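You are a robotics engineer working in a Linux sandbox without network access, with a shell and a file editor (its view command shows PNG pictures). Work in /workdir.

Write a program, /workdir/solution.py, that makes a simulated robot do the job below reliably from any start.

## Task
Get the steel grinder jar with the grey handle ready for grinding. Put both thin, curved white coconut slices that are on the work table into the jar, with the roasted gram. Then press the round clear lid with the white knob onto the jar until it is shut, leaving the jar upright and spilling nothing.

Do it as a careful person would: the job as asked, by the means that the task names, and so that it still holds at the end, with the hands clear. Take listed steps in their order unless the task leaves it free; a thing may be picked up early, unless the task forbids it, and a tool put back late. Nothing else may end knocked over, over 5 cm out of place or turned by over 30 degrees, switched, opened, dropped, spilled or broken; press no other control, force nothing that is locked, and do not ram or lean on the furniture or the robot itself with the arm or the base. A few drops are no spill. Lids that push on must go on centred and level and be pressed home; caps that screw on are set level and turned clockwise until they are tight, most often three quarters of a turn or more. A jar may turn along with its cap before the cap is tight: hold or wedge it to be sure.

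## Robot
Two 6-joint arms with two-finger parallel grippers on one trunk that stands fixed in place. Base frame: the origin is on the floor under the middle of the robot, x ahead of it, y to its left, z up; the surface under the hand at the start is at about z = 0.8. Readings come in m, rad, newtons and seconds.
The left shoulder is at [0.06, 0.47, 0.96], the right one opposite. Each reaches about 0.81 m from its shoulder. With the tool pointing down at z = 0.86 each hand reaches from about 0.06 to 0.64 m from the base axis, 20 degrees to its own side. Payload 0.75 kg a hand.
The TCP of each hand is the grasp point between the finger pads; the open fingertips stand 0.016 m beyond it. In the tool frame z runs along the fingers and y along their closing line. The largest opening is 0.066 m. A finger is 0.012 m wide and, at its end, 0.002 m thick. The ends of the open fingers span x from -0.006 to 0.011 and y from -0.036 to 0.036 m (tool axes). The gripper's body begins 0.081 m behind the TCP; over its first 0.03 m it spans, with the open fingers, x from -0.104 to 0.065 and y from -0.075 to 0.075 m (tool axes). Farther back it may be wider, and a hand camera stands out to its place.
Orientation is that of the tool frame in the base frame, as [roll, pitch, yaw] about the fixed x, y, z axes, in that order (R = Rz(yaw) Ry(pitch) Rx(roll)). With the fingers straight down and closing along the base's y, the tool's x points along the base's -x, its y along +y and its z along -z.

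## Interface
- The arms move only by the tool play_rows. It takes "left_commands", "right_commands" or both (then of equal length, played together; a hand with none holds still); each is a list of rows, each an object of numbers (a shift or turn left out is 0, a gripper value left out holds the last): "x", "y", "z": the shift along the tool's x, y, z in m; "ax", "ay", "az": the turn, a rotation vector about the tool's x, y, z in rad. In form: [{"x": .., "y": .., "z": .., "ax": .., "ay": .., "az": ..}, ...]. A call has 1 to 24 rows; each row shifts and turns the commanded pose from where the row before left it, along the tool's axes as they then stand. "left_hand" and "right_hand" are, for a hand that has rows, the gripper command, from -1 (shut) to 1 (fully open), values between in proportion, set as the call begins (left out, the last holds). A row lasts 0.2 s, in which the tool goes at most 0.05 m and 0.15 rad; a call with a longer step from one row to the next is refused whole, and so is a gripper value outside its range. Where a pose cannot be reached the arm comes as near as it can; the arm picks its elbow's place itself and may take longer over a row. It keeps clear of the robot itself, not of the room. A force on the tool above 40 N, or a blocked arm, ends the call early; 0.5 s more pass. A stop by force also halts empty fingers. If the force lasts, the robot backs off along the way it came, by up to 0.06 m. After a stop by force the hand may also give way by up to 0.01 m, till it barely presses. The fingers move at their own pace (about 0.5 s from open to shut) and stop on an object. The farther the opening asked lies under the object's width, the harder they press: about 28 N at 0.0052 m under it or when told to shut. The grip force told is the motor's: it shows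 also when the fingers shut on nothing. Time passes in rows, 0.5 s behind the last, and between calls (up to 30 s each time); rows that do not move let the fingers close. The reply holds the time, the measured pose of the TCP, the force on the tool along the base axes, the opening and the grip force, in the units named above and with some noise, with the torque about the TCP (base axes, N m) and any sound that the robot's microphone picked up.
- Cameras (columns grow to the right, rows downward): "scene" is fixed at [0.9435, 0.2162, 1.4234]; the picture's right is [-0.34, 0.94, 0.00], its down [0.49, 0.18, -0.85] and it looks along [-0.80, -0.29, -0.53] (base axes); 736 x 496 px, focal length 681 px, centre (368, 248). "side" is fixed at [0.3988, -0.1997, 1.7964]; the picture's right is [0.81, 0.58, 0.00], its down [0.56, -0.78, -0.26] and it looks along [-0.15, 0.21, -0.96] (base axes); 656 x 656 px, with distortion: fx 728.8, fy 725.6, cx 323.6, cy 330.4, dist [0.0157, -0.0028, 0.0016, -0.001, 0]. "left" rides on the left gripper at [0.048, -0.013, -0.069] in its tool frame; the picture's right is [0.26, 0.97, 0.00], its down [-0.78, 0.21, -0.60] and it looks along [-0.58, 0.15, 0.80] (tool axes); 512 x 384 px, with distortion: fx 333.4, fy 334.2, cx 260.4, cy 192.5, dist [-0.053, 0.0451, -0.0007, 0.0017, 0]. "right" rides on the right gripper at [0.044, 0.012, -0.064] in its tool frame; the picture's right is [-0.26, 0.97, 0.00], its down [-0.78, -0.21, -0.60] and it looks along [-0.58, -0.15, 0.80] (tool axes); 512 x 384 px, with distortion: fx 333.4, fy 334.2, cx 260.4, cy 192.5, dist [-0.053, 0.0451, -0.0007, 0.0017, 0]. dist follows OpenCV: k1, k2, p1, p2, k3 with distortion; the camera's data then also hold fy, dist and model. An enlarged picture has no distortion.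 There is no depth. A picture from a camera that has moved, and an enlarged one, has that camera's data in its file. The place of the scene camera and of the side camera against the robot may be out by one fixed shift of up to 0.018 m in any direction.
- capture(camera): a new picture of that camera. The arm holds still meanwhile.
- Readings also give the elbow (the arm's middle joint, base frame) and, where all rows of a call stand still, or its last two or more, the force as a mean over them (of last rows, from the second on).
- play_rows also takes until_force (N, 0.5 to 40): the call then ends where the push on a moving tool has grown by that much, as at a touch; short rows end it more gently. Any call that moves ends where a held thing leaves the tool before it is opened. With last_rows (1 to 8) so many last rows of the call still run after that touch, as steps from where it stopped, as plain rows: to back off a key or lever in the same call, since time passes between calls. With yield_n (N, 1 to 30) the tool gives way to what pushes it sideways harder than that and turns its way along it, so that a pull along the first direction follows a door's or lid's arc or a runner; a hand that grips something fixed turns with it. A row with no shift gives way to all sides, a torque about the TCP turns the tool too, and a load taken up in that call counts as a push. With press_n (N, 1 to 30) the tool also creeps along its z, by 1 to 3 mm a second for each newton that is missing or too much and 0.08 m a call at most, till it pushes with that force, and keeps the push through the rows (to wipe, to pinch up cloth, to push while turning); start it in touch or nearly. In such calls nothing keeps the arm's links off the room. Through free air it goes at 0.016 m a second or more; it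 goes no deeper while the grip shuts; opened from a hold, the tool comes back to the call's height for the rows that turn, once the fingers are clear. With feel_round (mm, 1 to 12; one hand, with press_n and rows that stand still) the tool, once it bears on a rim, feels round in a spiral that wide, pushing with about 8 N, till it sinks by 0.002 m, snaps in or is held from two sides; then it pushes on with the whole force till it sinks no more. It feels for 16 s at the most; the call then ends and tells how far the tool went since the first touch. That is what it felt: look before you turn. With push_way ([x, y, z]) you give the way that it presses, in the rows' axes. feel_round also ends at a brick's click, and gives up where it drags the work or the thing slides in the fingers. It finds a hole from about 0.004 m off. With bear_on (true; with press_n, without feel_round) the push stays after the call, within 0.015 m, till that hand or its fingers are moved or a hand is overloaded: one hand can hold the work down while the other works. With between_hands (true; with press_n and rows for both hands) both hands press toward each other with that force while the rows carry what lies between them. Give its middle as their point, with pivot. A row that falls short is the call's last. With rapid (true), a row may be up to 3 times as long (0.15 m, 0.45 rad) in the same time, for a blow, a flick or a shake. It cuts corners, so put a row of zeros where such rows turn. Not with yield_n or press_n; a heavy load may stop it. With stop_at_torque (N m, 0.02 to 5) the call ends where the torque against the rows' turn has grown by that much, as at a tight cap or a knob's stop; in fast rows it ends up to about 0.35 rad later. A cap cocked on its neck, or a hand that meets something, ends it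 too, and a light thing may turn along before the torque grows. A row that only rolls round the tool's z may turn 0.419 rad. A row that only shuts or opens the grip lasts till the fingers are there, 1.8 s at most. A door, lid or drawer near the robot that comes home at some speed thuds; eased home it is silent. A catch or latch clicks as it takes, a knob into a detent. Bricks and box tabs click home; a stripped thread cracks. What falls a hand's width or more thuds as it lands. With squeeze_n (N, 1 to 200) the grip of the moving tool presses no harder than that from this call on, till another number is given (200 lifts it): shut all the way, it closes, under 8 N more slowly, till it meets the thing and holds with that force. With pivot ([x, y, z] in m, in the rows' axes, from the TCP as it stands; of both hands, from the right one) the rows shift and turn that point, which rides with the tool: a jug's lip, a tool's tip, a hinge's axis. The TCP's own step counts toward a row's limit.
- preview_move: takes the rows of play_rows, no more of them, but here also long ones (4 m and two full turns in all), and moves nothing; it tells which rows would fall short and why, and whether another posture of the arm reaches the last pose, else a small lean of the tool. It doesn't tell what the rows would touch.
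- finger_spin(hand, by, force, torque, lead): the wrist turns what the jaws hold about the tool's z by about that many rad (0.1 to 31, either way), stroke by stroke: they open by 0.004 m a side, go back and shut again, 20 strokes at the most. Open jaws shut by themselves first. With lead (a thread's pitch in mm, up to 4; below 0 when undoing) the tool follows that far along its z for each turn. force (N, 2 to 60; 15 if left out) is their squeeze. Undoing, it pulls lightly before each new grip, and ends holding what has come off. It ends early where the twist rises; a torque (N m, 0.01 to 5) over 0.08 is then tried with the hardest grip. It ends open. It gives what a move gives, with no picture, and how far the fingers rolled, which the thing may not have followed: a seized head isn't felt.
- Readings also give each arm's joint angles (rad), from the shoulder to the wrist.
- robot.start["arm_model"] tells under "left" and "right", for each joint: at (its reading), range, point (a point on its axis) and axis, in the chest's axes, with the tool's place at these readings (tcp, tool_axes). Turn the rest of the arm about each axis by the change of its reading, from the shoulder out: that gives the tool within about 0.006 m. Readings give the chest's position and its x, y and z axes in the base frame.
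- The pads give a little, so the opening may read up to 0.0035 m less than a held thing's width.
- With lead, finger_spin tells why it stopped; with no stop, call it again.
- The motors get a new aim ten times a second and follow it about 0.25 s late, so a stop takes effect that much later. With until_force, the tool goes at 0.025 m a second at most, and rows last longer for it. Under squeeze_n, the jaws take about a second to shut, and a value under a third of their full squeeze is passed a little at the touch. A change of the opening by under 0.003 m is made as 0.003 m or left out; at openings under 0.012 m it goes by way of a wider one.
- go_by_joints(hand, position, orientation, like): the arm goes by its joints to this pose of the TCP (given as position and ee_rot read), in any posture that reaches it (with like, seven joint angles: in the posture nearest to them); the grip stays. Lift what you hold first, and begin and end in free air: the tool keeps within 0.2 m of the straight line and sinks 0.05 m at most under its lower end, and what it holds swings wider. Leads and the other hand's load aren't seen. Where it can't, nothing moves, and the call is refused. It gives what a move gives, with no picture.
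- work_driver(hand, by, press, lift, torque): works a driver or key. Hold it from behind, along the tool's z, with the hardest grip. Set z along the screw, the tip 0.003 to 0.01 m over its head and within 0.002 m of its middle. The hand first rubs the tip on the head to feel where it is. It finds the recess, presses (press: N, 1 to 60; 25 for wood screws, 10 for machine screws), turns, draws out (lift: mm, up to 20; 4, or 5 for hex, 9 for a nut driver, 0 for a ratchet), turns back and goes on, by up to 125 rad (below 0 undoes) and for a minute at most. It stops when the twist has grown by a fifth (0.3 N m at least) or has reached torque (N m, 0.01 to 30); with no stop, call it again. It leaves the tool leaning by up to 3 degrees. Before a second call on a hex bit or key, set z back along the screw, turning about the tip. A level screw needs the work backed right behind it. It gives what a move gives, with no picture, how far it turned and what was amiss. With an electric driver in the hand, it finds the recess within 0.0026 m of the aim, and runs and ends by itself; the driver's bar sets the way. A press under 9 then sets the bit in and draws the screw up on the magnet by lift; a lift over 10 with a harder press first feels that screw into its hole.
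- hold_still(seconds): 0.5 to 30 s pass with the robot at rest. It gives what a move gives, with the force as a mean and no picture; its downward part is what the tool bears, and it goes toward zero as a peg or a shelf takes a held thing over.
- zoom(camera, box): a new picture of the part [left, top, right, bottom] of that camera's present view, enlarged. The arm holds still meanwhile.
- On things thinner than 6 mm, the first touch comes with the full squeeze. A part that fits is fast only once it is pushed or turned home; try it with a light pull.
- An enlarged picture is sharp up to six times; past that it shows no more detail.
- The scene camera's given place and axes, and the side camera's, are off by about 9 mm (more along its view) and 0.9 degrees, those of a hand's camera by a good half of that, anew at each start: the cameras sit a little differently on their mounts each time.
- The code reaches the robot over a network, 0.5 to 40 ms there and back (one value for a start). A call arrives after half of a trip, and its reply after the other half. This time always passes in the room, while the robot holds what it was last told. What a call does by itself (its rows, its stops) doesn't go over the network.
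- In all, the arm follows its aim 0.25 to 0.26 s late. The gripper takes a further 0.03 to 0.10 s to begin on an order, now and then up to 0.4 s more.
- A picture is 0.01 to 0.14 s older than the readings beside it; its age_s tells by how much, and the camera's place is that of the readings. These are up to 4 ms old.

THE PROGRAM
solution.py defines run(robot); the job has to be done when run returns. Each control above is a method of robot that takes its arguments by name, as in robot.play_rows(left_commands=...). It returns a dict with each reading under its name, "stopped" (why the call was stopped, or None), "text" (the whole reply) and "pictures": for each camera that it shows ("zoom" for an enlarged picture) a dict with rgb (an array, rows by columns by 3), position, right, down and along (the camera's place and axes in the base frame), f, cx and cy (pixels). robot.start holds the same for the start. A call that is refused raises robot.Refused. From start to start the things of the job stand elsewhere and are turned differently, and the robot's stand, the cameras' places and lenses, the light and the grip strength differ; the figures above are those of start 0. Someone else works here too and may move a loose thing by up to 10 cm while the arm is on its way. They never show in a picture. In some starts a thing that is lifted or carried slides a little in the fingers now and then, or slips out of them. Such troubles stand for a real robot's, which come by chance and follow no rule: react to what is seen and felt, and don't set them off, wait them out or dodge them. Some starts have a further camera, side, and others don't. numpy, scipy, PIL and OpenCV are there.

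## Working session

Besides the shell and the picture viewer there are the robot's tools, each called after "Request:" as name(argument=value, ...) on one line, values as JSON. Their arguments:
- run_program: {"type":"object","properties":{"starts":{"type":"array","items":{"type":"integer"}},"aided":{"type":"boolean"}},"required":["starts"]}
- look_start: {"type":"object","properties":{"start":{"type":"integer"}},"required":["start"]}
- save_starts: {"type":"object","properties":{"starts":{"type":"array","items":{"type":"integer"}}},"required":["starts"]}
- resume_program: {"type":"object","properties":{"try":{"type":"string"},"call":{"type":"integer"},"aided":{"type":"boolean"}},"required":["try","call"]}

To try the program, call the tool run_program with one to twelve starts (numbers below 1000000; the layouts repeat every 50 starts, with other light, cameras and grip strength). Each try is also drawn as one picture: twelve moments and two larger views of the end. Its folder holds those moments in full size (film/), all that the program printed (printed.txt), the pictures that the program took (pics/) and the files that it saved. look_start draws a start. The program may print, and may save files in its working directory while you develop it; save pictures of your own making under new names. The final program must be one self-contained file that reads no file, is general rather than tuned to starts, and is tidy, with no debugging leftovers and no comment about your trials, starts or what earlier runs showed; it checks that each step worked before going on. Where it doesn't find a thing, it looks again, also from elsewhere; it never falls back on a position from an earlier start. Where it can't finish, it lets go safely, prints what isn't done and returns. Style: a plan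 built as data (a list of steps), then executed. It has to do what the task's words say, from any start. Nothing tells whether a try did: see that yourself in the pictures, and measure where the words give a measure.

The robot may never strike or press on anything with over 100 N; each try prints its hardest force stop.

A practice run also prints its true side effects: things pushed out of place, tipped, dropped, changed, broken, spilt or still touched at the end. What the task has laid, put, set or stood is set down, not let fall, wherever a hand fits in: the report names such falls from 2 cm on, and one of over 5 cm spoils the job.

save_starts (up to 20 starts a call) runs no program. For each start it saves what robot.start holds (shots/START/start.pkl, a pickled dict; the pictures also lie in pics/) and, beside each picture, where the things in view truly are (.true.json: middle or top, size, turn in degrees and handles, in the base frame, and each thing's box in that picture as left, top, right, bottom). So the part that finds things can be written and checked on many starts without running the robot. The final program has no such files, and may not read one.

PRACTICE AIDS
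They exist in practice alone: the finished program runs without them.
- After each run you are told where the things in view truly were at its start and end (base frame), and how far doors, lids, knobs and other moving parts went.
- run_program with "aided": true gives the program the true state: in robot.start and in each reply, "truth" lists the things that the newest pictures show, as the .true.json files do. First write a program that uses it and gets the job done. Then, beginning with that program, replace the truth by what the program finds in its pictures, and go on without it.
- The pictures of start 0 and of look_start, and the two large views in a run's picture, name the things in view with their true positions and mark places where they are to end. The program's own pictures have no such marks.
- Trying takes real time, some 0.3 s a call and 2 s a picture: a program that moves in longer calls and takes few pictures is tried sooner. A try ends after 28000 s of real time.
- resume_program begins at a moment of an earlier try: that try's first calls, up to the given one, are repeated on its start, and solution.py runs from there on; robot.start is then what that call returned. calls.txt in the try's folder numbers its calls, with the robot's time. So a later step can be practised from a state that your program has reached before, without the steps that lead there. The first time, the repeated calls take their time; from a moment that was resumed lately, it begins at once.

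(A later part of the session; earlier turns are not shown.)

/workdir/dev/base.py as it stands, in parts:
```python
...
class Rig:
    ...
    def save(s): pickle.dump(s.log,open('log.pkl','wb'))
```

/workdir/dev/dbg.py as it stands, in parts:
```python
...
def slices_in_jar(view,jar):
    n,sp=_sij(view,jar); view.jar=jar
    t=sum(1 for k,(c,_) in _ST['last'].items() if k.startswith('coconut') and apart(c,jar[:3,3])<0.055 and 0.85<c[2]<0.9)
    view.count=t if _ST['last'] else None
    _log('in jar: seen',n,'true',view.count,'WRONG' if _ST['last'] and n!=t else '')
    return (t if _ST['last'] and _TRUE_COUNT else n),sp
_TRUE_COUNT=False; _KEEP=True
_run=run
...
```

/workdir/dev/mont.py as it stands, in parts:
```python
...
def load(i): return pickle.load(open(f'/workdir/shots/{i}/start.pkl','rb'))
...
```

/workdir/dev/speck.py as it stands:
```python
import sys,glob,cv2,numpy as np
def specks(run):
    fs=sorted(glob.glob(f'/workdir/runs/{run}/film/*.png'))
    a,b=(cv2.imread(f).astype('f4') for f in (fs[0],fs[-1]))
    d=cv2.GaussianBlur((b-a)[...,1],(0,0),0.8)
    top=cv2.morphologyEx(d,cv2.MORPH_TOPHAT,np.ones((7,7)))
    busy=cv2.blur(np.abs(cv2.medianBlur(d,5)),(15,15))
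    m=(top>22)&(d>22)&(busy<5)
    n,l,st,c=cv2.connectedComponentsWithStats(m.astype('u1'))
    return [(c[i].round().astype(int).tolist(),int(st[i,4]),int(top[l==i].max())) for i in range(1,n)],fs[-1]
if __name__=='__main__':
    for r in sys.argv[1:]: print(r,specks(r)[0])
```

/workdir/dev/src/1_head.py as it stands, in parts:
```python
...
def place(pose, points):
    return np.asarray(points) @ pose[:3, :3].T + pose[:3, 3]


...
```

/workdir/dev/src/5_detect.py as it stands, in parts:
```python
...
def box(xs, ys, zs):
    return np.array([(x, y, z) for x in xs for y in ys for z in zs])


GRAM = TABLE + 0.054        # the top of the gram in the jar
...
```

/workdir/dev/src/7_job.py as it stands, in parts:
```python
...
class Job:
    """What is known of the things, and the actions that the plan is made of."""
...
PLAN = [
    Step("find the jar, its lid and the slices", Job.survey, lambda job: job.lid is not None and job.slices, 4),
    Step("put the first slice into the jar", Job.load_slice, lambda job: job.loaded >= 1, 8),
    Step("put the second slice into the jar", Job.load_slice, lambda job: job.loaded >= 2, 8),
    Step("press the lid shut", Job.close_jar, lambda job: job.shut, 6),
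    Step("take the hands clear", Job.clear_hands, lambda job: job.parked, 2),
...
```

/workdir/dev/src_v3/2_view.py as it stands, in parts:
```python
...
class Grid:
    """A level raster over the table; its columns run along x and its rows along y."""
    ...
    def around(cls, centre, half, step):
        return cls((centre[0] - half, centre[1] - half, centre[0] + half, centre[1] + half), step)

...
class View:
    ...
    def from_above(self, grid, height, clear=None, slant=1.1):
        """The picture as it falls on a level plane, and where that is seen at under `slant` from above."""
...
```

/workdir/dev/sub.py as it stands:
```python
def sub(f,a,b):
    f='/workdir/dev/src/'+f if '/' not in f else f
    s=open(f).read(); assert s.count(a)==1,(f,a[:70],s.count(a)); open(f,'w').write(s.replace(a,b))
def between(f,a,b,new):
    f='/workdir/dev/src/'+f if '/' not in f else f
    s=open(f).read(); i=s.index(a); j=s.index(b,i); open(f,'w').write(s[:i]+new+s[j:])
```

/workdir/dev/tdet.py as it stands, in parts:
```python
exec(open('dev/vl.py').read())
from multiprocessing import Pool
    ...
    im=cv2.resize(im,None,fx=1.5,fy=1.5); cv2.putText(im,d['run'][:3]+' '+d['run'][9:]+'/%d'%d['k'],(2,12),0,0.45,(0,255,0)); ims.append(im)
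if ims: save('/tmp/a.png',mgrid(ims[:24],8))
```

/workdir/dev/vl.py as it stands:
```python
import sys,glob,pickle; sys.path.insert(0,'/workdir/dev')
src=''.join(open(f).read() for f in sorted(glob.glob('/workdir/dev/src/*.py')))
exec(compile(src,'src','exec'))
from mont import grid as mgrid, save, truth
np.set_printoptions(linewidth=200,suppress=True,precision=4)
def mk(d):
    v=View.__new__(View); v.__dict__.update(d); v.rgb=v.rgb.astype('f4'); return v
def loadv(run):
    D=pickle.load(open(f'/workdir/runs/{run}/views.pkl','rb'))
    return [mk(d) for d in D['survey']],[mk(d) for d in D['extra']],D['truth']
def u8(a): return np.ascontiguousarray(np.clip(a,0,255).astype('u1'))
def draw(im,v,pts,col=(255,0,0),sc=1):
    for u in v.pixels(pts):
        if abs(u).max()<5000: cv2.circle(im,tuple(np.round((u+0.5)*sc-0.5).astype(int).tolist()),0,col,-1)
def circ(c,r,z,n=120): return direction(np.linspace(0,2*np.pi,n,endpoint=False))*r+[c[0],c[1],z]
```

Request:
run_program(starts=[9,10,12,16,19,20,21,24], aided=true)

```text
start 9: the program ran to its end; ended at 347 s after 218 calls; force stops 0; side effects: none; picture: runs/036_start9/film.png
truly, at the start (base frame, m): coconut slice middle [0.488, -0.102, 0.803], turned 47.0 degrees; grinder jar middle [0.401, 0.091, 0.856], turned 177.0 degrees; coconut slice middle [0.378, -0.19, 0.803], turned 178.0 degrees; lid latch middle [0.474, 0.086, 0.904], slid to 0.0 (shut 0.0, open 0.009); jar spindle middle [0.378, 0.092, 0.831], turned to -0.0 degrees (shut 0.0, open 360.0); grinder jar lid middle [0.44, 0.25, 0.823], turned -90.0 degrees
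truly, at the end (base frame, m): coconut slice middle [0.385, 0.093, 0.859], turned 28.0 degrees; grinder jar middle [0.399, 0.092, 0.856], turned 176.0 degrees; coconut slice middle [0.373, 0.122, 0.859], turned -143.0 degrees; dough ball middle [0.599, -0.437, 0.816]
truly, parts that move: lid latch slides from 0 (shut) to 9 (open) mm: 0 at the start, 0 to 0 on the way, 0 at the end; jar spindle turns from 0 (shut) to 360 (open) degrees: -0 at the start, -0 to -0 on the way, 0 at the end; pulse button slides from 0 (shut) to 4 (open) mm: -0 at the start, -0 to -0 on the way, -0 at the end
Done: both slices are in the jar and its lid is shut.

start 10: the program ran to its end; ended at 314 s after 190 calls; force stops 0; side effects: none; picture: runs/036_start10/film.png
truly, at the start (base frame, m): coconut slice middle [0.519, -0.123, 0.803], turned -166.0 degrees; grinder jar middle [0.333, 0.05, 0.856], turned 180.0 degrees; coconut slice middle [0.367, -0.072, 0.803], turned 58.0 degrees; lid latch middle [0.406, 0.049, 0.904], slid to 0.0 (shut 0.0, open 0.009); jar spindle middle [0.31, 0.05, 0.831], turned to -0.0 degrees (shut 0.0, open 360.0); grinder jar lid middle [0.39, 0.2, 0.823], turned -90.0 degrees; dough ball middle [0.549, -0.486, 0.816]; small steel plate middle [0.575, -0.45, 0.809], turned -90.0 degrees; dough ball middle [0.555, -0.41, 0.816]
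truly, at the end (base frame, m): coconut slice middle [0.292, 0.06, 0.85], turned -137.0 degrees; grinder jar middle [0.332, 0.051, 0.856], turned 179.0 degrees; coconut slice middle [0.333, 0.038, 0.858], turned -96.0 degrees; dough ball middle [0.549, -0.486, 0.816]; steel bowl middle [0.565, 0.55, 0.828], turned -90.0 degrees; dough ball middle [0.555, -0.41, 0.816]; small steel plate middle [0.575, -0.45, 0.809], turned -90.0 degrees
truly, parts that move: lid latch slides from 0 (shut) to 9 (open) mm: 0 at the start, 0 to 0 on the way, 0 at the end; jar spindle turns from 0 (shut) to 360 (open) degrees: -0 at the start, -0 to -0 on the way, 0 at the end; pulse button slides from 0 (shut) to 4 (open) mm: -0 at the start, -0 to -0 on the way, -0 at the end
Done: both slices are in the jar and its lid is shut.

start 12: the program ran to its end; ended at 478 s after 273 calls; force stops 0; side effects: coconut slice was let fall 2 cm into its place; picture: runs/036_start12/film.png
truly, at the start (base frame, m): coconut slice middle [0.45, -0.175, 0.803], turned 77.0 degrees; grinder jar middle [0.457, 0.073, 0.856], turned -166.0 degrees; coconut slice middle [0.33, -0.119, 0.803], turned -86.0 degrees; lid latch middle [0.528, 0.09, 0.904], slid to 0.0 (shut 0.0, open 0.009); grinder jar lid middle [0.39, 0.25, 0.823], turned -90.0 degrees; jar spindle middle [0.435, 0.068, 0.831], turned to -0.0 degrees (shut 0.0, open 360.0)
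truly, at the end (base frame, m): coconut slice middle [0.422, 0.077, 0.858], turned 33.0 degrees; grinder jar middle [0.455, 0.072, 0.856], turned -167.0 degrees; coconut slice middle [0.443, 0.059, 0.859], turned -82.0 degrees; dough ball middle [0.549, -0.436, 0.816]; steel bowl middle [0.565, 0.6, 0.828], turned -90.0 degrees; dough ball middle [0.555, -0.36, 0.816]; small steel plate middle [0.575, -0.4, 0.809], turned -90.0 degrees; kitchen scale tare button middle [0.517, 0.755, 0.819], slid to -0.0 (shut 0.0, open 0.002)
truly, parts that move: lid latch slides from 0 (shut) to 9 (open) mm: 0 at the start, 0 to 0 on the way, 0 at the end; jar spindle turns from 0 (shut) to 360 (open) degrees: -0 at the start, -0 to -0 on the way, -0 at the end; kitchen scale tare button slides from 0 (shut) to 2 (open) mm: -0 at the start, -0 to -0 on the way, -0 at the end; pulse button slides from 0 (shut) to 4 (open) mm: -0 at the start, -0 to -0 on the way, -0 at the end
Done: both slices are in the jar and its lid is shut.

start 16: the program ran to its end; ended at 494 s after 273 calls; force stops 0; side effects: none; picture: runs/036_start16/film.png
truly, at the start (base frame, m): coconut slice middle [0.51, -0.063, 0.803], turned 2.0 degrees; grinder jar middle [0.282, 0.031, 0.856], turned 94.0 degrees; coconut slice middle [0.251, -0.197, 0.803], turned -10.0 degrees; lid latch middle [0.287, -0.042, 0.904], slid to 0.0 (shut 0.0, open 0.009); jar spindle middle [0.281, 0.054, 0.831], turned to -0.0 degrees (shut 0.0, open 360.0); grinder jar lid middle [0.39, 0.2, 0.823], turned -90.0 degrees
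truly, at the end (base frame, m): coconut slice middle [0.297, 0.039, 0.859], turned -5.0 degrees; grinder jar middle [0.283, 0.032, 0.856], turned 93.0 degrees; coconut slice middle [0.272, 0.073, 0.857], turned 26.0 degrees; dough ball middle [0.549, -0.486, 0.816]; steel bowl middle [0.565, 0.55, 0.828], turned -90.0 degrees; dough ball middle [0.555, -0.41, 0.816]; kitchen scale tare button middle [0.517, 0.706, 0.819], slid to -0.0 (shut 0.0, open 0.002); small steel plate middle [0.575, -0.45, 0.809], turned -90.0 degrees; dough ball middle [0.614, -0.451, 0.817]
truly, parts that move: lid latch slides from 0 (shut) to 9 (open) mm: 0 at the start, 0 to 0 on the way, 0 at the end; jar spindle turns from 0 (shut) to 360 (open) degrees: -0 at the start, -0 to -0 on the way, 0 at the end; speed dial turns from 0 (shut) to 135 (open) degrees: 0 at the start, 0 to 0 on the way, 0 at the end; kitchen scale tare button slides from 0 (shut) to 2 (open) mm: -0 at the start, -0 to -0 on the way, -0 at the end
Done: both slices are in the jar and its lid is shut.

start 19: the program ran to its end; ended at 316 s after 187 calls; force stops 0; side effects: none; picture: runs/036_start19/film.png
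truly, at the start (base frame, m): coconut slice middle [0.401, -0.132, 0.803], turned 94.0 degrees; grinder jar middle [0.34, 0.102, 0.856], turned 3.0 degrees; coconut slice middle [0.296, -0.12, 0.803], turned -69.0 degrees; lid latch middle [0.267, 0.099, 0.904], slid to 0.0 (shut 0.0, open 0.009); jar spindle middle [0.363, 0.103, 0.831], turned to -0.0 degrees (shut 0.0, open 360.0); grinder jar lid middle [0.39, 0.25, 0.823], turned -90.0 degrees
truly, at the end (base frame, m): coconut slice middle [0.354, 0.115, 0.859], turned 79.0 degrees; grinder jar middle [0.34, 0.104, 0.856], turned 3.0 degrees; coconut slice middle [0.383, 0.105, 0.858], turned -76.0 degrees; dough ball middle [0.549, -0.436, 0.816]; dough ball middle [0.555, -0.36, 0.816]; small steel plate middle [0.575, -0.4, 0.809], turned -90.0 degrees; lid latch middle [0.267, 0.1, 0.904], slid to 0.0 (shut 0.0, open 0.009); grinder jar lid middle [0.363, 0.105, 0.922], turned -105.0 degrees
truly, parts that move: lid latch slides from 0 (shut) to 9 (open) mm: 0 at the start, 0 to 0 on the way, 0 at the end; jar spindle turns from 0 (shut) to 360 (open) degrees: -0 at the start, -0 to -0 on the way, 0 at the end; pulse button slides from 0 (shut) to 4 (open) mm: -0 at the start, -0 to -0 on the way, -0 at the end
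Done: both slices are in the jar and its lid is shut.

start 20: the program ran to its end; ended at 380 s after 262 calls; force stops 0; side effects: none; picture: runs/036_start20/film.png
truly, at the start (base frame, m): coconut slice middle [0.54, -0.151, 0.803], turned -55.0 degrees; grinder jar middle [0.415, 0.029, 0.856], turned -175.0 degrees; coconut slice middle [0.275, -0.214, 0.803], turned 119.0 degrees; lid latch middle [0.488, 0.035, 0.904], slid to 0.0 (shut 0.0, open 0.009); jar spindle middle [0.392, 0.027, 0.831], turned to -0.0 degrees (shut 0.0, open 360.0); grinder jar lid middle [0.39, 0.2, 0.823], turned -90.0 degrees
truly, at the end (base frame, m): coconut slice middle [0.381, 0.047, 0.858], turned -40.0 degrees; grinder jar middle [0.414, 0.03, 0.856], turned -176.0 degrees; coconut slice middle [0.418, 0.049, 0.857], turned 116.0 degrees; dough ball middle [0.549, -0.486, 0.816]; dough ball middle [0.555, -0.41, 0.816]; steel bowl middle [0.565, 0.55, 0.828], turned -90.0 degrees; small steel plate middle [0.575, -0.45, 0.809], turned -90.0 degrees; kitchen scale tare button middle [0.517, 0.706, 0.819], slid to -0.0 (shut 0.0, open 0.002); dough ball middle [0.614, -0.451, 0.817]
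truly, parts that move: lid latch slides from 0 (shut) to 9 (open) mm: 0 at the start, 0 to 0 on the way, 0 at the end; jar spindle turns from 0 (shut) to 360 (open) degrees: -0 at the start, -0 to -0 on the way, 0 at the end; kitchen scale tare button slides from 0 (shut) to 2 (open) mm: -0 at the start, -0 to -0 on the way, -0 at the end; pulse button slides from 0 (shut) to 4 (open) mm: -0 at the start, -0 to -0 on the way, -0 at the end
Done: both slices are in the jar and its lid is shut.

start 21: the program ran to its end; ended at 448 s after 237 calls; force stops 0; side effects: none; picture: runs/036_start21/film.png
truly, at the start (base frame, m): coconut slice middle [0.413, -0.071, 0.803], turned 100.0 degrees; grinder jar middle [0.434, 0.107, 0.856], turned 179.0 degrees; coconut slice middle [0.316, -0.138, 0.803], turned -31.0 degrees; grinder jar lid middle [0.39, 0.25, 0.823], turned -90.0 degrees; lid latch middle [0.507, 0.105, 0.904], slid to 0.0 (shut 0.0, open 0.009); jar spindle middle [0.411, 0.108, 0.831], turned to -0.0 degrees (shut 0.0, open 360.0); tablespoon middle [0.621, -0.095, 0.809], turned -101.0 degrees
truly, at the end (base frame, m): coconut slice middle [0.416, 0.101, 0.861], turned -115.0 degrees; grinder jar middle [0.434, 0.109, 0.856], turned 178.0 degrees; coconut slice middle [0.407, 0.095, 0.858], turned 173.0 degrees; dough ball middle [0.549, -0.436, 0.816]; dough ball middle [0.555, -0.36, 0.816]; small steel plate middle [0.575, -0.4, 0.809], turned -90.0 degrees
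truly, parts that move: lid latch slides from 0 (shut) to 9 (open) mm: 0 at the start, 0 to 0 on the way, 0 at the end; jar spindle turns from 0 (shut) to 360 (open) degrees: -0 at the start, -0 to -0 on the way, 0 at the end; pulse button slides from 0 (shut) to 4 (open) mm: -0 at the start, -0 to -0 on the way, -0 at the end
Done: both slices are in the jar and its lid is shut.

start 24: the program ran to its end; ended at 479 s after 262 calls; force stops 0; side effects: none; picture: runs/036_start24/film.png
truly, at the start (base frame, m): coconut slice middle [0.49, -0.144, 0.803], turned -47.0 degrees; grinder jar middle [0.296, -0.022, 0.856], turned -88.0 degrees; coconut slice middle [0.27, -0.151, 0.803], turned -134.0 degrees; lid latch middle [0.294, 0.051, 0.904], slid to 0.0 (shut 0.0, open 0.009); jar spindle middle [0.297, -0.045, 0.831], turned to -0.0 degrees (shut 0.0, open 360.0); grinder jar lid middle [0.39, 0.15, 0.823], turned -90.0 degrees; tablespoon middle [0.621, -0.195, 0.809], turned -101.0 degrees
truly, at the end (base frame, m): coconut slice middle [0.302, -0.057, 0.859], turned -17.0 degrees; grinder jar middle [0.296, -0.022, 0.856], turned -87.0 degrees; coconut slice middle [0.302, -0.017, 0.858], turned -128.0 degrees; dough ball middle [0.549, -0.536, 0.816]; kitchen scale tare button middle [0.517, 0.655, 0.819], slid to -0.0 (shut 0.0, open 0.002); dough ball middle [0.555, -0.46, 0.816]; steel bowl middle [0.565, 0.5, 0.828], turned -90.0 degrees; small steel plate middle [0.575, -0.5, 0.809], turned -90.0 degrees; dough ball middle [0.614, -0.501, 0.817]
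truly, parts that move: lid latch slides from 0 (shut) to 9 (open) mm: 0 at the start, 0 to 0 on the way, 0 at the end; jar spindle turns from 0 (shut) to 360 (open) degrees: -0 at the start, -0 to -0 on the way, 0 at the end; kitchen scale tare button slides from 0 (shut) to 2 (open) mm: -0 at the start, -0 to -0 on the way, -0 at the end; speed dial turns from 0 (shut) to 135 (open) degrees: 0 at the start, 0 to 0 on the way, 0 at the end; pulse button slides from 0 (shut) to 4 (open) mm: -0 at the start, -0 to -0 on the way, -0 at the end
put the first slice into the jar: the right arm was stopped in row 5 (right hand): the held thing left the tool; the commanded pose is now the measured one
Done: both slices are in the jar and its lid is shut.
```

```bash
cd /workdir
cat > dev/sm.sh <<'E'
#!/bin/bash
for r in "$@"; do echo "== $r $(python3 /workdir/dev/speck.py $r | cut -d' ' -f2- | sed 's/(\[[^]]*\], [0-9]*, [2-7][0-9]),\? \?//g')"; grep "shut on\|!!\|pick\|dragged\|set down\|seated\|pressed\|WRONG\|survey\|bring\|jar False\|touched" /workdir/runs/$r/log.txt | python3 -c "
import sys,re
out=[]
for l in sys.stdin:
    p=l.split(); n=p[1]; k=p[2]; r=' '.join(p[3:])
    if k=='survey': out.append('S%d'%r.count('(['))
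    elif k=='pick': out.append('| pick '+('none' if r=='none' else p[6][0]+re.search(r'pitch (\S+)',r).group(1)+' c'+p[-1]))
    elif k=='touched': out.append('fz'+p[-1])
    elif k=='shut': out.append('w%.1f g%s'%(float(p[4])*1e3,p[5]))
    elif k=='bring': out.append('bring '+('None' if 'None' in r else 'p%s r%s'%re.search(r\"'pitch', (\S+), 'roll', (\S+),\",r).groups()))
    elif k=='pressed': out.append('pressed '+p[3]+' '+p[-1])
    elif k=='!!': out.append(n+' !!'+r[:70])
    else: out.append(k+' '+r[:30])
print(' '.join(out))"; done
E
dev/sm.sh 036_start{9,10,12,16,19,20,21,24}
```

```text
== 036_start9 []
| pick r0 c0.2 fz7.9 w8.7 g14.8 bring p19 r18 | pick r0 c0.3 fz4.6 w6.5 g20.4 bring p29 r-10 | pick l0 c0.0 bring p0 r0 seated True pressed True 1.2]
== 036_start10 []
| pick r0 c7.7 fz3.1 w8.7 g8.8 bring p0 r-18 | pick r0 c0.7 fz3.8 w8.4 g6.6 bring p0 r-18 | pick l0 c0.0 bring p0 r0 seated True pressed True 1.5]
== 036_start12 []
| pick r0 c0.1 fz6.3 w8.9 g12.8 bring p29 r-10 | pick r0 c0.0 fz4.9 w7.6 g7.0 bring p30 r0 in jar: seen 1 true 2 WRONG in jar: seen 3 true 2 WRONG S0 | pick l-10 c0.5 bring p-10 r0 seated True pressed True -6.6]
== 036_start16 []
| pick r0 c0.3 fz4.6 w9.2 g9.0 bring p0 r18 | pick none | pick r10 c1.8 fz4.7 w5.9 g5.6 dragged  S1 | pick r0 c0.2 fz4.0 w6.2 g6.7 bring p10 r-18 | pick l0 c0.0 bring p0 r0 seated True pressed True -4.6]
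== 036_start19 []
| pick r0 c0.1 fz8.3 w8.7 g13.5 bring p29 r-10 | pick r0 c0.1 fz3.6 w7.3 g5.0 bring p30 r0 | pick l0 c0.0 bring p0 r0 seated True pressed True -6.4]
== 036_start20 []
| pick r0 c0.1 fz8.9 w9.6 g6.1 bring p0 r-18 | pick r0 c0.2 fz3.3 w6.3 g26.6 bring p0 r-10 | pick l-10 c0.7 bring p-10 r0 seated False bring p-10 r0 seated True pressed True -3.9]
== 036_start21 []
| pick r0 c0.2 fz4.0 w8.5 g14.2 bring p30 r0 | pick r0 c0.5 fz4.0 w7.5 g11.0 bring p30 r0 in jar: seen 1 true 2 WRONG in jar: seen 1 true 2 WRONG S0 | pick l0 c0.0 bring p0 r0 seated True pressed True -1.2]
== 036_start24 []
| pick none | pick r20 c1.9 fz4.9 w8.2 g7.6 #67 !!drag_slice the right arm was stopped in row 5 (right hand): the held t S2 | pick r0 c0.7 fz5.0 w9.0 g8.7 bring p0 r-10 | pick r0 c0.2 fz3.5 w6.2 g19.1 bring p0 r18 | pick l-10 c0.5 bring p-10 r0 seated True pressed True 4.9]
```

View /workdir/runs/036_start12/film.png

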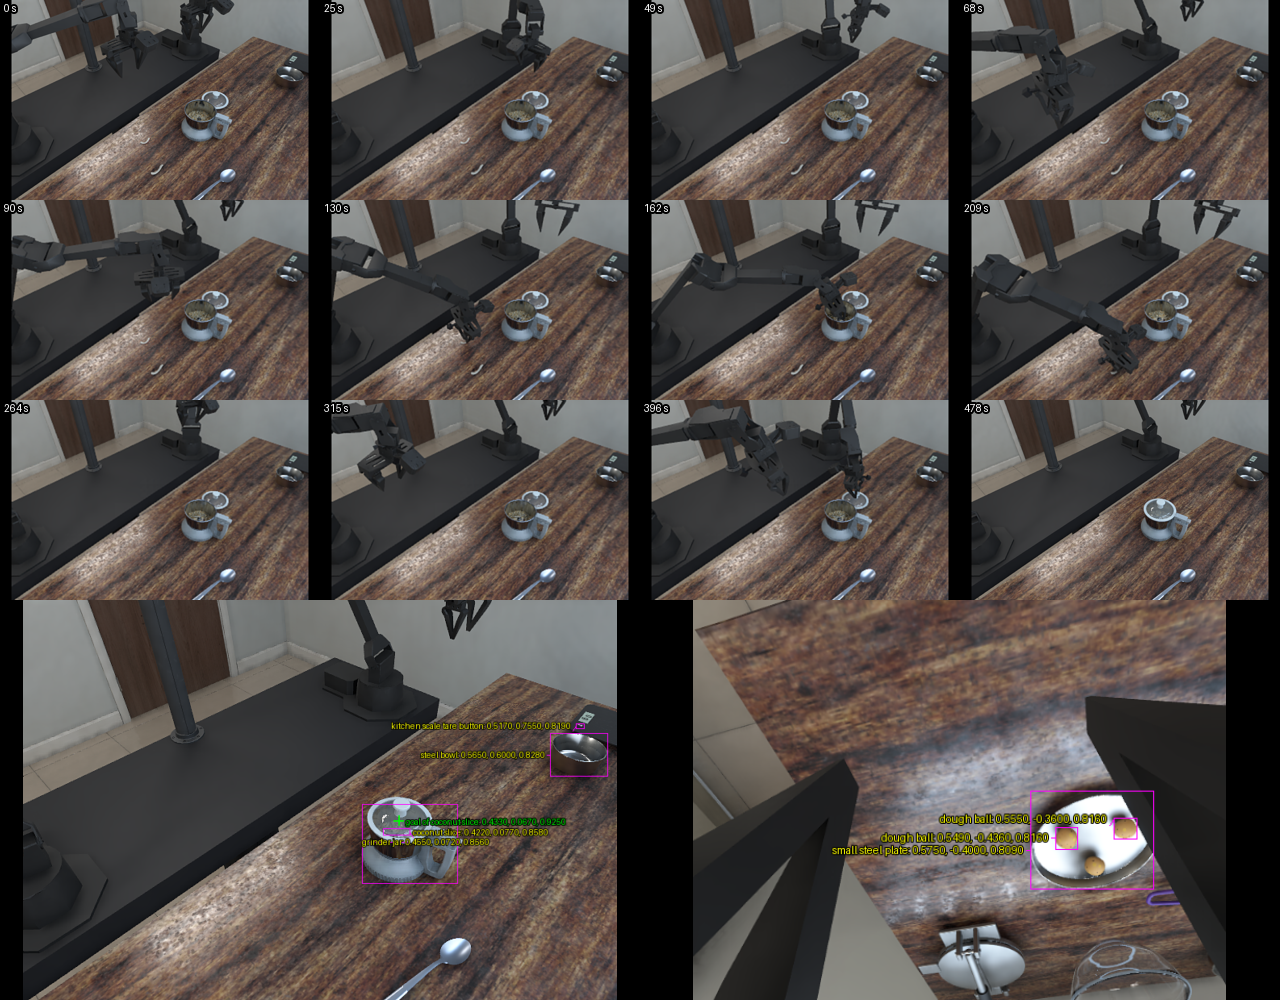

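```bash
cd /workdir && ls runs/035_start11 runs/035_start11/film | head -30; python3 - <<'E'
import json,glob,numpy as np
for f in sorted(glob.glob('runs/035_start*/res.jsonl')):
    A=[json.loads(l) for l in open(f)]
    for k in '45':
        v=[R for R in A if R['kind']==k and R['w']>0.001]
        if v: print(f.split('/')[1],k,'first',[(R['g'],round(R['w']*1e3,1),R['sq']) for R in v[:2]],'max',max(R['g'] for R in v))
E
grep -h "shut on" runs/03[1-3]_start*/log.txt | awk '{printf "%.1f/%s ", $5*1000,$6}'
```

```text
runs/035_start11:
calls.txt
film
film.png
log.txt
pics
printed.txt
res.jsonl
solution.py
views.pkl

runs/035_start11/film:
00_0s.png
01_36s.png
02_75s.png
03_120s.png
04_170s.png
05_237s.png
06_363s.png
07_496s.png
08_643s.png
09_755s.png
10_882s.png
11_1011s.png
035_start0 4 first [(6.4, 8.9, 5), (14.0, 8.1, 9)] max 18.7
035_start0 5 first [(8.0, 5.9, 7), (9.9, 5.9, 9)] max 21.6
035_start11 4 first [(6.4, 8.4, 5), (15.9, 7.5, 9)] max 33.4
035_start11 5 first [(8.7, 7.2, 9), (18.9, 6.6, 5)] max 31.6
035_start13 4 first [(12.0, 9.0, 7), (11.9, 9.0, 9)] max 19.2
035_start13 5 first [(8.7, 6.1, 7), (5.6, 6.4, 5)] max 18.1
035_start18 4 first [(11.1, 9.2, 5), (12.3, 9.0, 7)] max 27.4
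035_start18 5 first [(11.3, 6.1, 7), (7.7, 6.5, 5)] max 24.2
035_start3 4 first [(9.3, 9.0, 7.9), (14.7, 8.6, 9)] max 14.7
035_start3 5 first [(11.0, 7.0, 5), (8.5, 7.4, 9)] max 19.2
035_start6 5 first [(16.7, 7.5, 9), (8.6, 7.8, 7.9)] max 28.8
035_start8 4 first [(14.3, 8.4, 7), (15.9, 8.0, 9)] max 19.2
035_start8 5 first [(14.2, 7.7, 7.9), (8.5, 8.0, 7.9)] max 18.1
035_start9 4 first [(16.2, 8.4, 9), (16.3, 8.4, 7)] max 25.4
035_start9 5 first [(10.9, 6.1, 9), (8.6, 6.1, 7)] max 20.2
8.5/10.8 5.3/8.8 5.6/6.1 5.7/8.4 28.0/25.3 8.5/8.1 9.0/8.0 6.7/11.5 8.8/11.6 27.9/32.8 5.9/6.9 8.5/11.4 27.4/28.2 6.3/9.1 6.0/6.9 7.2/8.5 8.9/10.8 27.8/33.0 7.5/7.4 9.6/6.7 28.4/25.2 6.8/8.8 9.5/6.5 28.3/32.7 7.0/6.2 9.0/10.4 28.0/25.0 9.2/5.3 7.5/11.2 8.2/7.4 27.9/33.5 8.0/10.6 8.8/11.7 28.0/27.9 7.2/9.6 28.1/32.7 6.1/7.3 
```

```bash
cd /workdir && for r in 036_start20 036_start9 036_start24; do echo $r; grep -n "touched" -A9 runs/$r/log.txt | tail -10 | grep -v " look " | cut -c1-150; done; python3 - <<'E'
import pickle
D=pickle.load(open('runs/036_start20/replies.pkl','rb'))
for i,r in enumerate(D):
    if r.get('right_finger_force',0)>20 and r['right_gripper_width']<0.01: print(i,r['text']); break
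E
```

```text
036_start20
142: 198.0 #105 touched [1.2 0.8 2.1] 3.3
143- 200.6 #106      r [ 526.3 -157.7  815.9] F [8.4 6.1 4.8] w 0.0063 g 26.6  
144- 200.6 #106       truth coconut slice0.052 [ 0.54  -0.15   0.803] 31 -58.0
145- 200.6 #106 shut on 0.0063 26.6
146- 202.2 #107      r [ 522.8 -161.3  818. ] F [-0.7  0.  -7.9] w 0.0063 g 26.5  
147- 202.2 #107       truth coconut slice0.052 [ 0.537 -0.154  0.804] 33 -58.0
148- 203.5 #108      r [ 525.9 -157.6  828.7] F [ 2.4  1.  -6.7] w 0.0063 g 26.4  
149- 203.5 #108       truth coconut slice0.052 [ 0.54  -0.15   0.815] 31 -58.0
150- 205.2 #109      r [ 527.9 -156.3  873. ] F [-0.8  0.4 -8.1] w 0.0063 g 26.7  
151- 205.2 #109       truth coconut slice0.052 [ 0.542 -0.149  0.859] 31 -58.0
036_start9
146: 208.3 #108 touched [0.4 0.8 1.6] 4.6
147- 211.1 #109      r [ 493.4 -103.1  815.8] F [4.4 4.3 0.1] w 0.0065 g 20.4  
148- 211.1 #109       truth coconut slice0.052 [ 0.489 -0.103  0.803] 31 43.0
149- 211.1 #109 shut on 0.0065 20.4
150- 212.6 #110      r [ 492.2 -104.8  822.6] F [ -1.8  -1.2 -10.2] w 0.0065 g 19.2  
151- 212.6 #110       truth coconut slice0.052 [ 0.488 -0.105  0.81 ] 31 43.0
152- 213.7 #111      r [ 493.9 -103.3  830.4] F [ 4.9  3.7 -6.9] w 0.0065 g 19.6  
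153- 213.7 #111       truth coconut slice0.052 [ 0.49  -0.104  0.818] 31 43.0
154- 215.5 #112      r [ 493.7 -103.8  873.4] F [-2.2 -1.8 -8.2] w 0.0065 g 19.6  
155- 215.5 #112       truth coconut slice0.052 [ 0.49  -0.104  0.861] 31 43.0
036_start24
229: 356.4 #172 touched [-0.6  0.4  1.1] 3.5
230- 358.8 #173      r [ 480.2 -139.   815.4] F [-10.   -7.4  -0.2] w 0.0062 g 19.1  
231- 358.8 #173       truth coconut slice0.052 [ 0.487 -0.145  0.804] 10 -48.0
232- 358.8 #173 shut on 0.0062 19.1
233- 360.3 #174      r [ 477.1 -141.2  819.2] F [ 1.   0.6 -7.9] w 0.0062 g 19.3  
234- 360.3 #174       truth coconut slice0.052 [ 0.483 -0.148  0.808] 11 -48.0
235- 361.6 #175      r [ 481.5 -139.2  829.5] F [ 0.4  0.3 -7.8] w 0.0062 g 18.9  
236- 361.6 #175       truth coconut slice0.052 [ 0.488 -0.145  0.819] 10 -48.0
237- 363.4 #176      r [ 480.2 -139.1  873.2] F [ 0.8  0.9 -8.8] w 0.0062 g 19.0  
238- 363.4 #176       truth coconut slice0.052 [ 0.487 -0.145  0.862] 10 -48.0
106 t: 200.6
left_position: [0.3288, 0.2496, 1.1181]
left_ee_rot: [-3.14, 0.333, 1.894]
left_wrist_force: [-1.0, 0.0, -0.3]
left_mean force: [-0.41, 0.38, -0.01]
left_ft_torque: [-0.03, -0.01, 0.02]
left_gripper_width: 0.066
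left_finger_force: 0.0
left_joint angles: [0.567, -0.204, 0.0, 1.639, 0.211, 1.449, -0.679]
left_elbow: [0.0582, 0.4709, 1.2661]
right_position: [0.534, -0.1472, 0.8187]
right_ee_rot: [-3.063, 0.051, -0.766]
right_wrist_force: [8.4, 6.1, 4.8]
right_mean force: [-4.61, -2.65, 2.33]
right_ft_torque: [-0.22, 0.33, -0.02]
right_gripper_width: 0.0063
right_finger_force: 26.6
right_joint angles: [0.574, 0.901, 0.0, 0.949, 0.072, 1.229, -1.82]
right_elbow: [0.2879, -0.3219, 1.1]
right joints allow a turn about the tool's z of: [4.887, -1.222]
chest position: [-0.0002, -0.0002, 0.9601]
chest axes: [[1.0, 0.0, 0.0001], [0.0, 1.0, 0.0], [-0.0001, 0.0, 1.0]]
```

```bash
cd /workdir && cat > /tmp/c1.py <<'E'
exec(open('dev/vl.py').read())
ims=[]
for run in sys.argv[1:]:
    _,V,T=loadv(run)
    for v in V:
        if getattr(v,'count',None) is not None:
            n,sp=slices_in_jar(v,v.jar)
            if n!=v.count:
                g=Grid.around(v.jar[:2,3],0.06,0.0004); im=u8(v.from_above(g,GRAM+0.004)[0])
                for s in place(v.jar,sp): cv2.circle(im,tuple(((s[:2]-g.box[:2])/g.step).round().astype(int).tolist()),0,(255,0,0),-1)
                cv2.putText(im,'%s %d/%d'%(run,n,v.count),(2,12),0,0.45,(0,255,0)); ims.append(im)
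print(len(ims)); save('/tmp/a.png',mgrid(ims,4))
E
python3 /tmp/c1.py 036_start12 036_start21; grep "held lid\|lowered\|seated\|snap\|jar T\|jar F" runs/036_start20/log.txt | tail -24 | cut -c1-150
```

```text
4
 232.1 #129 jar True [385.2  21. ]
 247.2 #139 jar True [384.7  22.2]
 257.0 #148 lowered [-0.2 -0.9  0.1 -7.2 -0.2 -2.3]
 275.1 #159 jar True [384.9  22. ]
 275.1 #161 held lid [ -1.5   2.6 133.7] [ 0.99 -0.76] in hand [-7.3  0.2 43.1] [10.38  0.11]
 277.1 #164 held lid [  0.    0.2 121. ] [ 0.04 -0.36] in hand [-7.2  0.1 43.1] [10.39 -0.09]
 278.6 #167 held lid [  0.2  -0.1 109.9] [0.03 0.03] in hand [-7.2  0.2 43.1] [10.44  0.19]
 284.1 #172 lowered [-0.1  0.5  7.   2.   3.1  0.5]
 284.1 #174 held lid [  0.2   1.4 107.8] [ 0.18 -0.38] in hand [-7.1  0.3 43. ] [10.54  0.41]
 295.8 #183 lowered [ 0.3 -0.   6.7 -2.  -0.2  0.6]
 295.8 #185 held lid [  0.6  -2.1 103.4] [-0.83  0.11] in hand [-6.4  0.3 43.3] [9.74 0.45]
 315.8 #205 lowered [-0.5 -0.3  1.   3.4  2.5 -2.1]
 315.8 #207 held lid [  0.3  -2.  100.5] [-2.36  0.81] in hand [-5.1  0.3 43.2] [ 7.71 -0.07]
 324.8 #214 lowered [ 0.4  0.5  0.1  6.3  0.7 -0.1]
 324.8 #216 held lid [-0.9 -0.2 99.6] [-1.99  0.17] in hand [-5.4  0.4 43.2] [8.48 0.3 ]
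 333.0 #223 seated False
 338.3 #229 jar True [383.3  23. ]
 338.3 #231 held lid [  2.    0.2 141. ] [-1.24  0.36] in hand [-6.4  0.3 42.7] [ 8.31 -0.42]
 344.1 #237 held lid [ -0.5   0.4 115.5] [ 0.42 -0.49] in hand [-5.8  0.4 43.1] [8.81 0.12]
 349.9 #244 held lid [ -1.   -0.7 109.7] [ 0.18 -0.1 ] in hand [-5.8  0.4 43.1] [8.8  0.07]
 353.6 #247 lowered [ 0.5 -0.4 -0.1  0.1 -0.6  5.7]
 353.6 #249 held lid [ 0.8  0.4 99.9] [-0.19  0.04] in hand [-5.8  0.4 43. ] [8.73 0.19]
 353.6 #249 seated True
 357.0 #251      l [383.7  23.  941.9] F [-4.1  4.5 17.3] w 0.0277 g 32.7  ['heard: snap']
```

View /tmp/a.png

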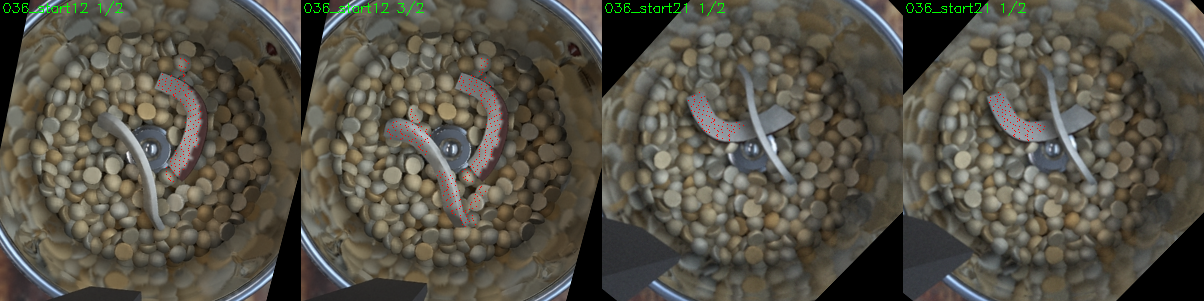

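```bash
cd /workdir && cat > dev/lids.py <<'E'
import glob,re,sys,numpy as np
for f in sorted(glob.glob('runs/*/log.txt')):
    if f[5:8]<sys.argv[1]: continue
    L=open(f).read().split('\n'); yaw=None; out=[]; low=False
    for l in L:
        m=re.search(r' survey .*jar \[.*?\] (\S+) lid',l)
        if m: yaw=np.radians(float(m.group(1)))
        if 'lowered' in l: low=True
        if ' bring ' in l: low=False
        m=re.search(r'held lid \[(.*?)\] \[(.*?)\]',l)
        if m and low:
            p=np.array(m.group(1).split(),float); t=np.array(m.group(2).split(),float); R=np.array([[np.cos(yaw),np.sin(yaw)],[-np.sin(yaw),np.cos(yaw)]])
            out.append('(%.1f,%.1f z%.1f t%.1f,%.1f)'%(*(R@p[:2]),p[2],*(R@t))); low=False
        if ' seated ' in l or ' pressed ' in l: out.append(l.split()[2][0]+l.split()[3][0])
        if 'heard: snap' in l: out.append('snap F'+re.search(r'F \[(.*?)\]',l).group(1).split()[-1])
    if out: print(f.split('/')[1],' '.join(out))
E
python3 dev/lids.py 028
```

```text
029_start1 (-0.4,-0.3 z99.6 t-0.5,0.5) sT snap F10.5 pT
031_start4 (-0.5,0.4 z100.1 t0.1,0.2) sT snap F5. pT
031_start7 (2.7,1.2 z102.1 t-3.8,-1.2) (-1.4,1.3 z102.5 t-2.9,-1.3) (-4.6,-0.3 z105.4 t-2.9,-0.8) (-10.9,-1.7 z102.0 t3.0,1.1) sF (1.7,0.9 z100.1 t0.4,0.1) sT snap F7.4 pTAttributeError: 'NoneType' object has no attribute 'cos'

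The above exception was the direct cause of the following exception:

Traceback (most recent call last):
  File "/workdir/dev/lids.py", line 12, in <module>
    p=np.array(m.group(1).split(),float); t=np.array(m.group(2).split(),float); R=np.array([[np.cos(yaw),np.sin(yaw)],[-np.sin(yaw),np.cos(yaw)]])
                                                                                             ~~~~~~^^^^^
TypeError: loop of ufunc does not support argument 0 of type NoneType which has no callable cos method
```

```bash
cd /workdir && python3 - <<'E'
import sys; sys.path.insert(0,'dev')
from sub import *
sub('dev/dbg.py','_TRUE_COUNT=False;','PLAN=[replace(s,act=Job.survey) if i==0 else s for i,s in enumerate(PLAN)]\n_TRUE_COUNT=False;')
sub('dev/lids.py',"        if 'lowered' in l","        m=re.search(r'fit \\d jar',l)\n        if yaw is None:\n            import pickle; T=pickle.load(open(f[:-7]+'views.pkl','rb'))['truth'] or []; g=[t for t in T if t['name']=='grinder jar']; yaw=np.radians(g[0]['yaw']+180) if g else 0\n        if 'lowered' in l")
E
python3 dev/lids.py 028
```

```text
029_start1 (-0.4,-0.3 z99.6 t-0.5,0.5) sT snap F10.5 pT
031_start4 (-0.5,0.4 z100.1 t0.1,0.2) sT snap F5. pT
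031_start7 (2.7,1.2 z102.1 t-3.8,-1.2) (-1.4,1.3 z102.5 t-2.9,-1.3) (-4.6,-0.3 z105.4 t-2.9,-0.8) (-10.9,-1.7 z102.0 t3.0,1.1) sF (1.7,0.9 z100.1 t0.4,0.1) sT snap F7.4 pTTraceback (most recent call last):
  File "/workdir/dev/lids.py", line 10, in <module>
    import pickle; T=pickle.load(open(f[:-7]+'views.pkl','rb'))['truth'] or []; g=[t for t in T if t['name']=='grinder jar']; yaw=np.radians(g[0]['yaw']+180) if g else 0
                                 ~~~~^^^^^^^^^^^^^^^^^^^^^^^^^
FileNotFoundError: [Errno 2] No such file or directory: 'runs/033_start11/views.pkl'
```

```bash
cd /workdir && sed -i "s/if f\[5:8\]<sys.argv\[1\]: continue/if f[5:8]<sys.argv[1] or 'held lid' not in open(f).read(): continue/" dev/lids.py && python3 dev/lids.py 036; grep "held lid\|lowered\|seated\|snap\|jar T\|jar F" runs/031_start7/log.txt | tail -22 | cut -c1-130
```

```text
036_start10 (-0.6,-0.0 z99.6 t-0.2,0.1) sT snap F16.3 pT
036_start12 (2.2,-1.4 z101.1 t-3.6,0.8) (-0.6,-1.3 z99.9 t-2.4,0.5) (-2.9,-0.6 z99.8 t-1.6,0.0) sT snap F7.5 pT
036_start16 (0.5,0.6 z99.7 t-0.2,-0.1) sT snap F16.8 pT
036_start19 (0.1,-0.1 z99.9 t0.0,0.0) sT snap F19.8 pT
036_start20 (0.3,1.4 z107.8 t0.1,-0.4) (0.4,-2.1 z103.4 t-0.8,0.2) (0.1,-2.0 z100.5 t-2.3,1.0) (-0.9,-0.1 z99.6 t-2.0,0.3) sF (0.8,0.3 z99.9 t-0.2,0.1) sT snap F17.3 pT
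036_start21 (-0.5,-0.6 z99.5 t0.3,0.6) sT snap F7.9 pT
036_start24 (-0.8,-0.3 z99.8 t0.4,0.3) sT snap F14.6 pT
036_start9 (1.7,0.8 z101.9 t-3.5,-1.8) snap F15.5 (-1.3,-0.3 z98.2 t0.1,-0.3) sT pT
 602.7 #292 lowered [-0.9  0.6 -0.4  5.8  4.1  0.9]
 620.2 #303 jar True [366.9 -75.3]
 620.2 #305 held lid [  0.4   0.2 139. ] [ 0.23 -0.17] in hand [-20.    0.2  39. ] [28.85 -0.34]
 622.8 #308 held lid [  0.5  -0.6 121. ] [-0.25  0.1 ] in hand [-20.    0.4  39. ] [28.75 -0.04]
 629.8 #316 held lid [  0.7  -1.  110.4] [-0.03  0.16] in hand [-20.    0.4  39. ] [28.77 -0.03]
 640.3 #326 lowered [ 0.  -0.4  2.1 -2.9 -0.2 -3.1]
 640.3 #328 held lid [ -2.3   1.8 102.1] [ 2.84 -2.77] in hand [-22.8   0.4  36.9] [32.24  0.08]
 655.3 #341 lowered [  0.2  -1.8   3.1 -11.5  -1.5  -0.2]
 655.3 #343 held lid [ -0.5  -1.9 102.5] [ 2.5  -1.96] in hand [-22.6   0.4  37. ] [31.88  0.07]
 664.0 #350 lowered [ 0.7 -0.9  5.9 -3.4 -2.5  1.4]
 664.0 #352 held lid [  2.4  -3.9 105.4] [ 2.06 -2.16] in hand [-22.2   0.4  37.3] [31.47  0.06]
 679.8 #366 lowered [-0.4 -0.2  1.8 -1.7 -0.8 -0.4]
 679.8 #368 held lid [  6.6  -8.8 102. ] [-2.36  2.18] in hand [-18.5   0.3  39.4] [26.09  0.22]
 686.5 #374 seated False
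 691.8 #380 jar True [368.3 -77.3]
 691.8 #382 held lid [  0.4   0.8 140.5] [-2.    2.09] in hand [-18.1   0.2  39.7] [26.21 -0.21]
 695.7 #386 held lid [  0.4  -0.3 120.2] [ 0.13 -0.16] in hand [-18.1   0.3  39.6] [26.16 -0.  ]
 698.5 #390 held lid [  1.    0.6 110.8] [-0.03 -0.47] in hand [-18.1   0.3  39.6] [26.19  0.13]
 702.5 #393 lowered [-1.   0.7  0.2  1.7  2.6 -4.5]
 702.5 #395 held lid [ -1.6   1.1 100.1] [-0.24  0.34] in hand [-18.1   0.3  39.4] [25.65  0.08]
 702.5 #395 seated True
 707.4 #400      l [366.2 -74.2 941.4] F [ 2.1 -5.7  7.4] w 0.0277 g 32.9  ['heard: snap']
```

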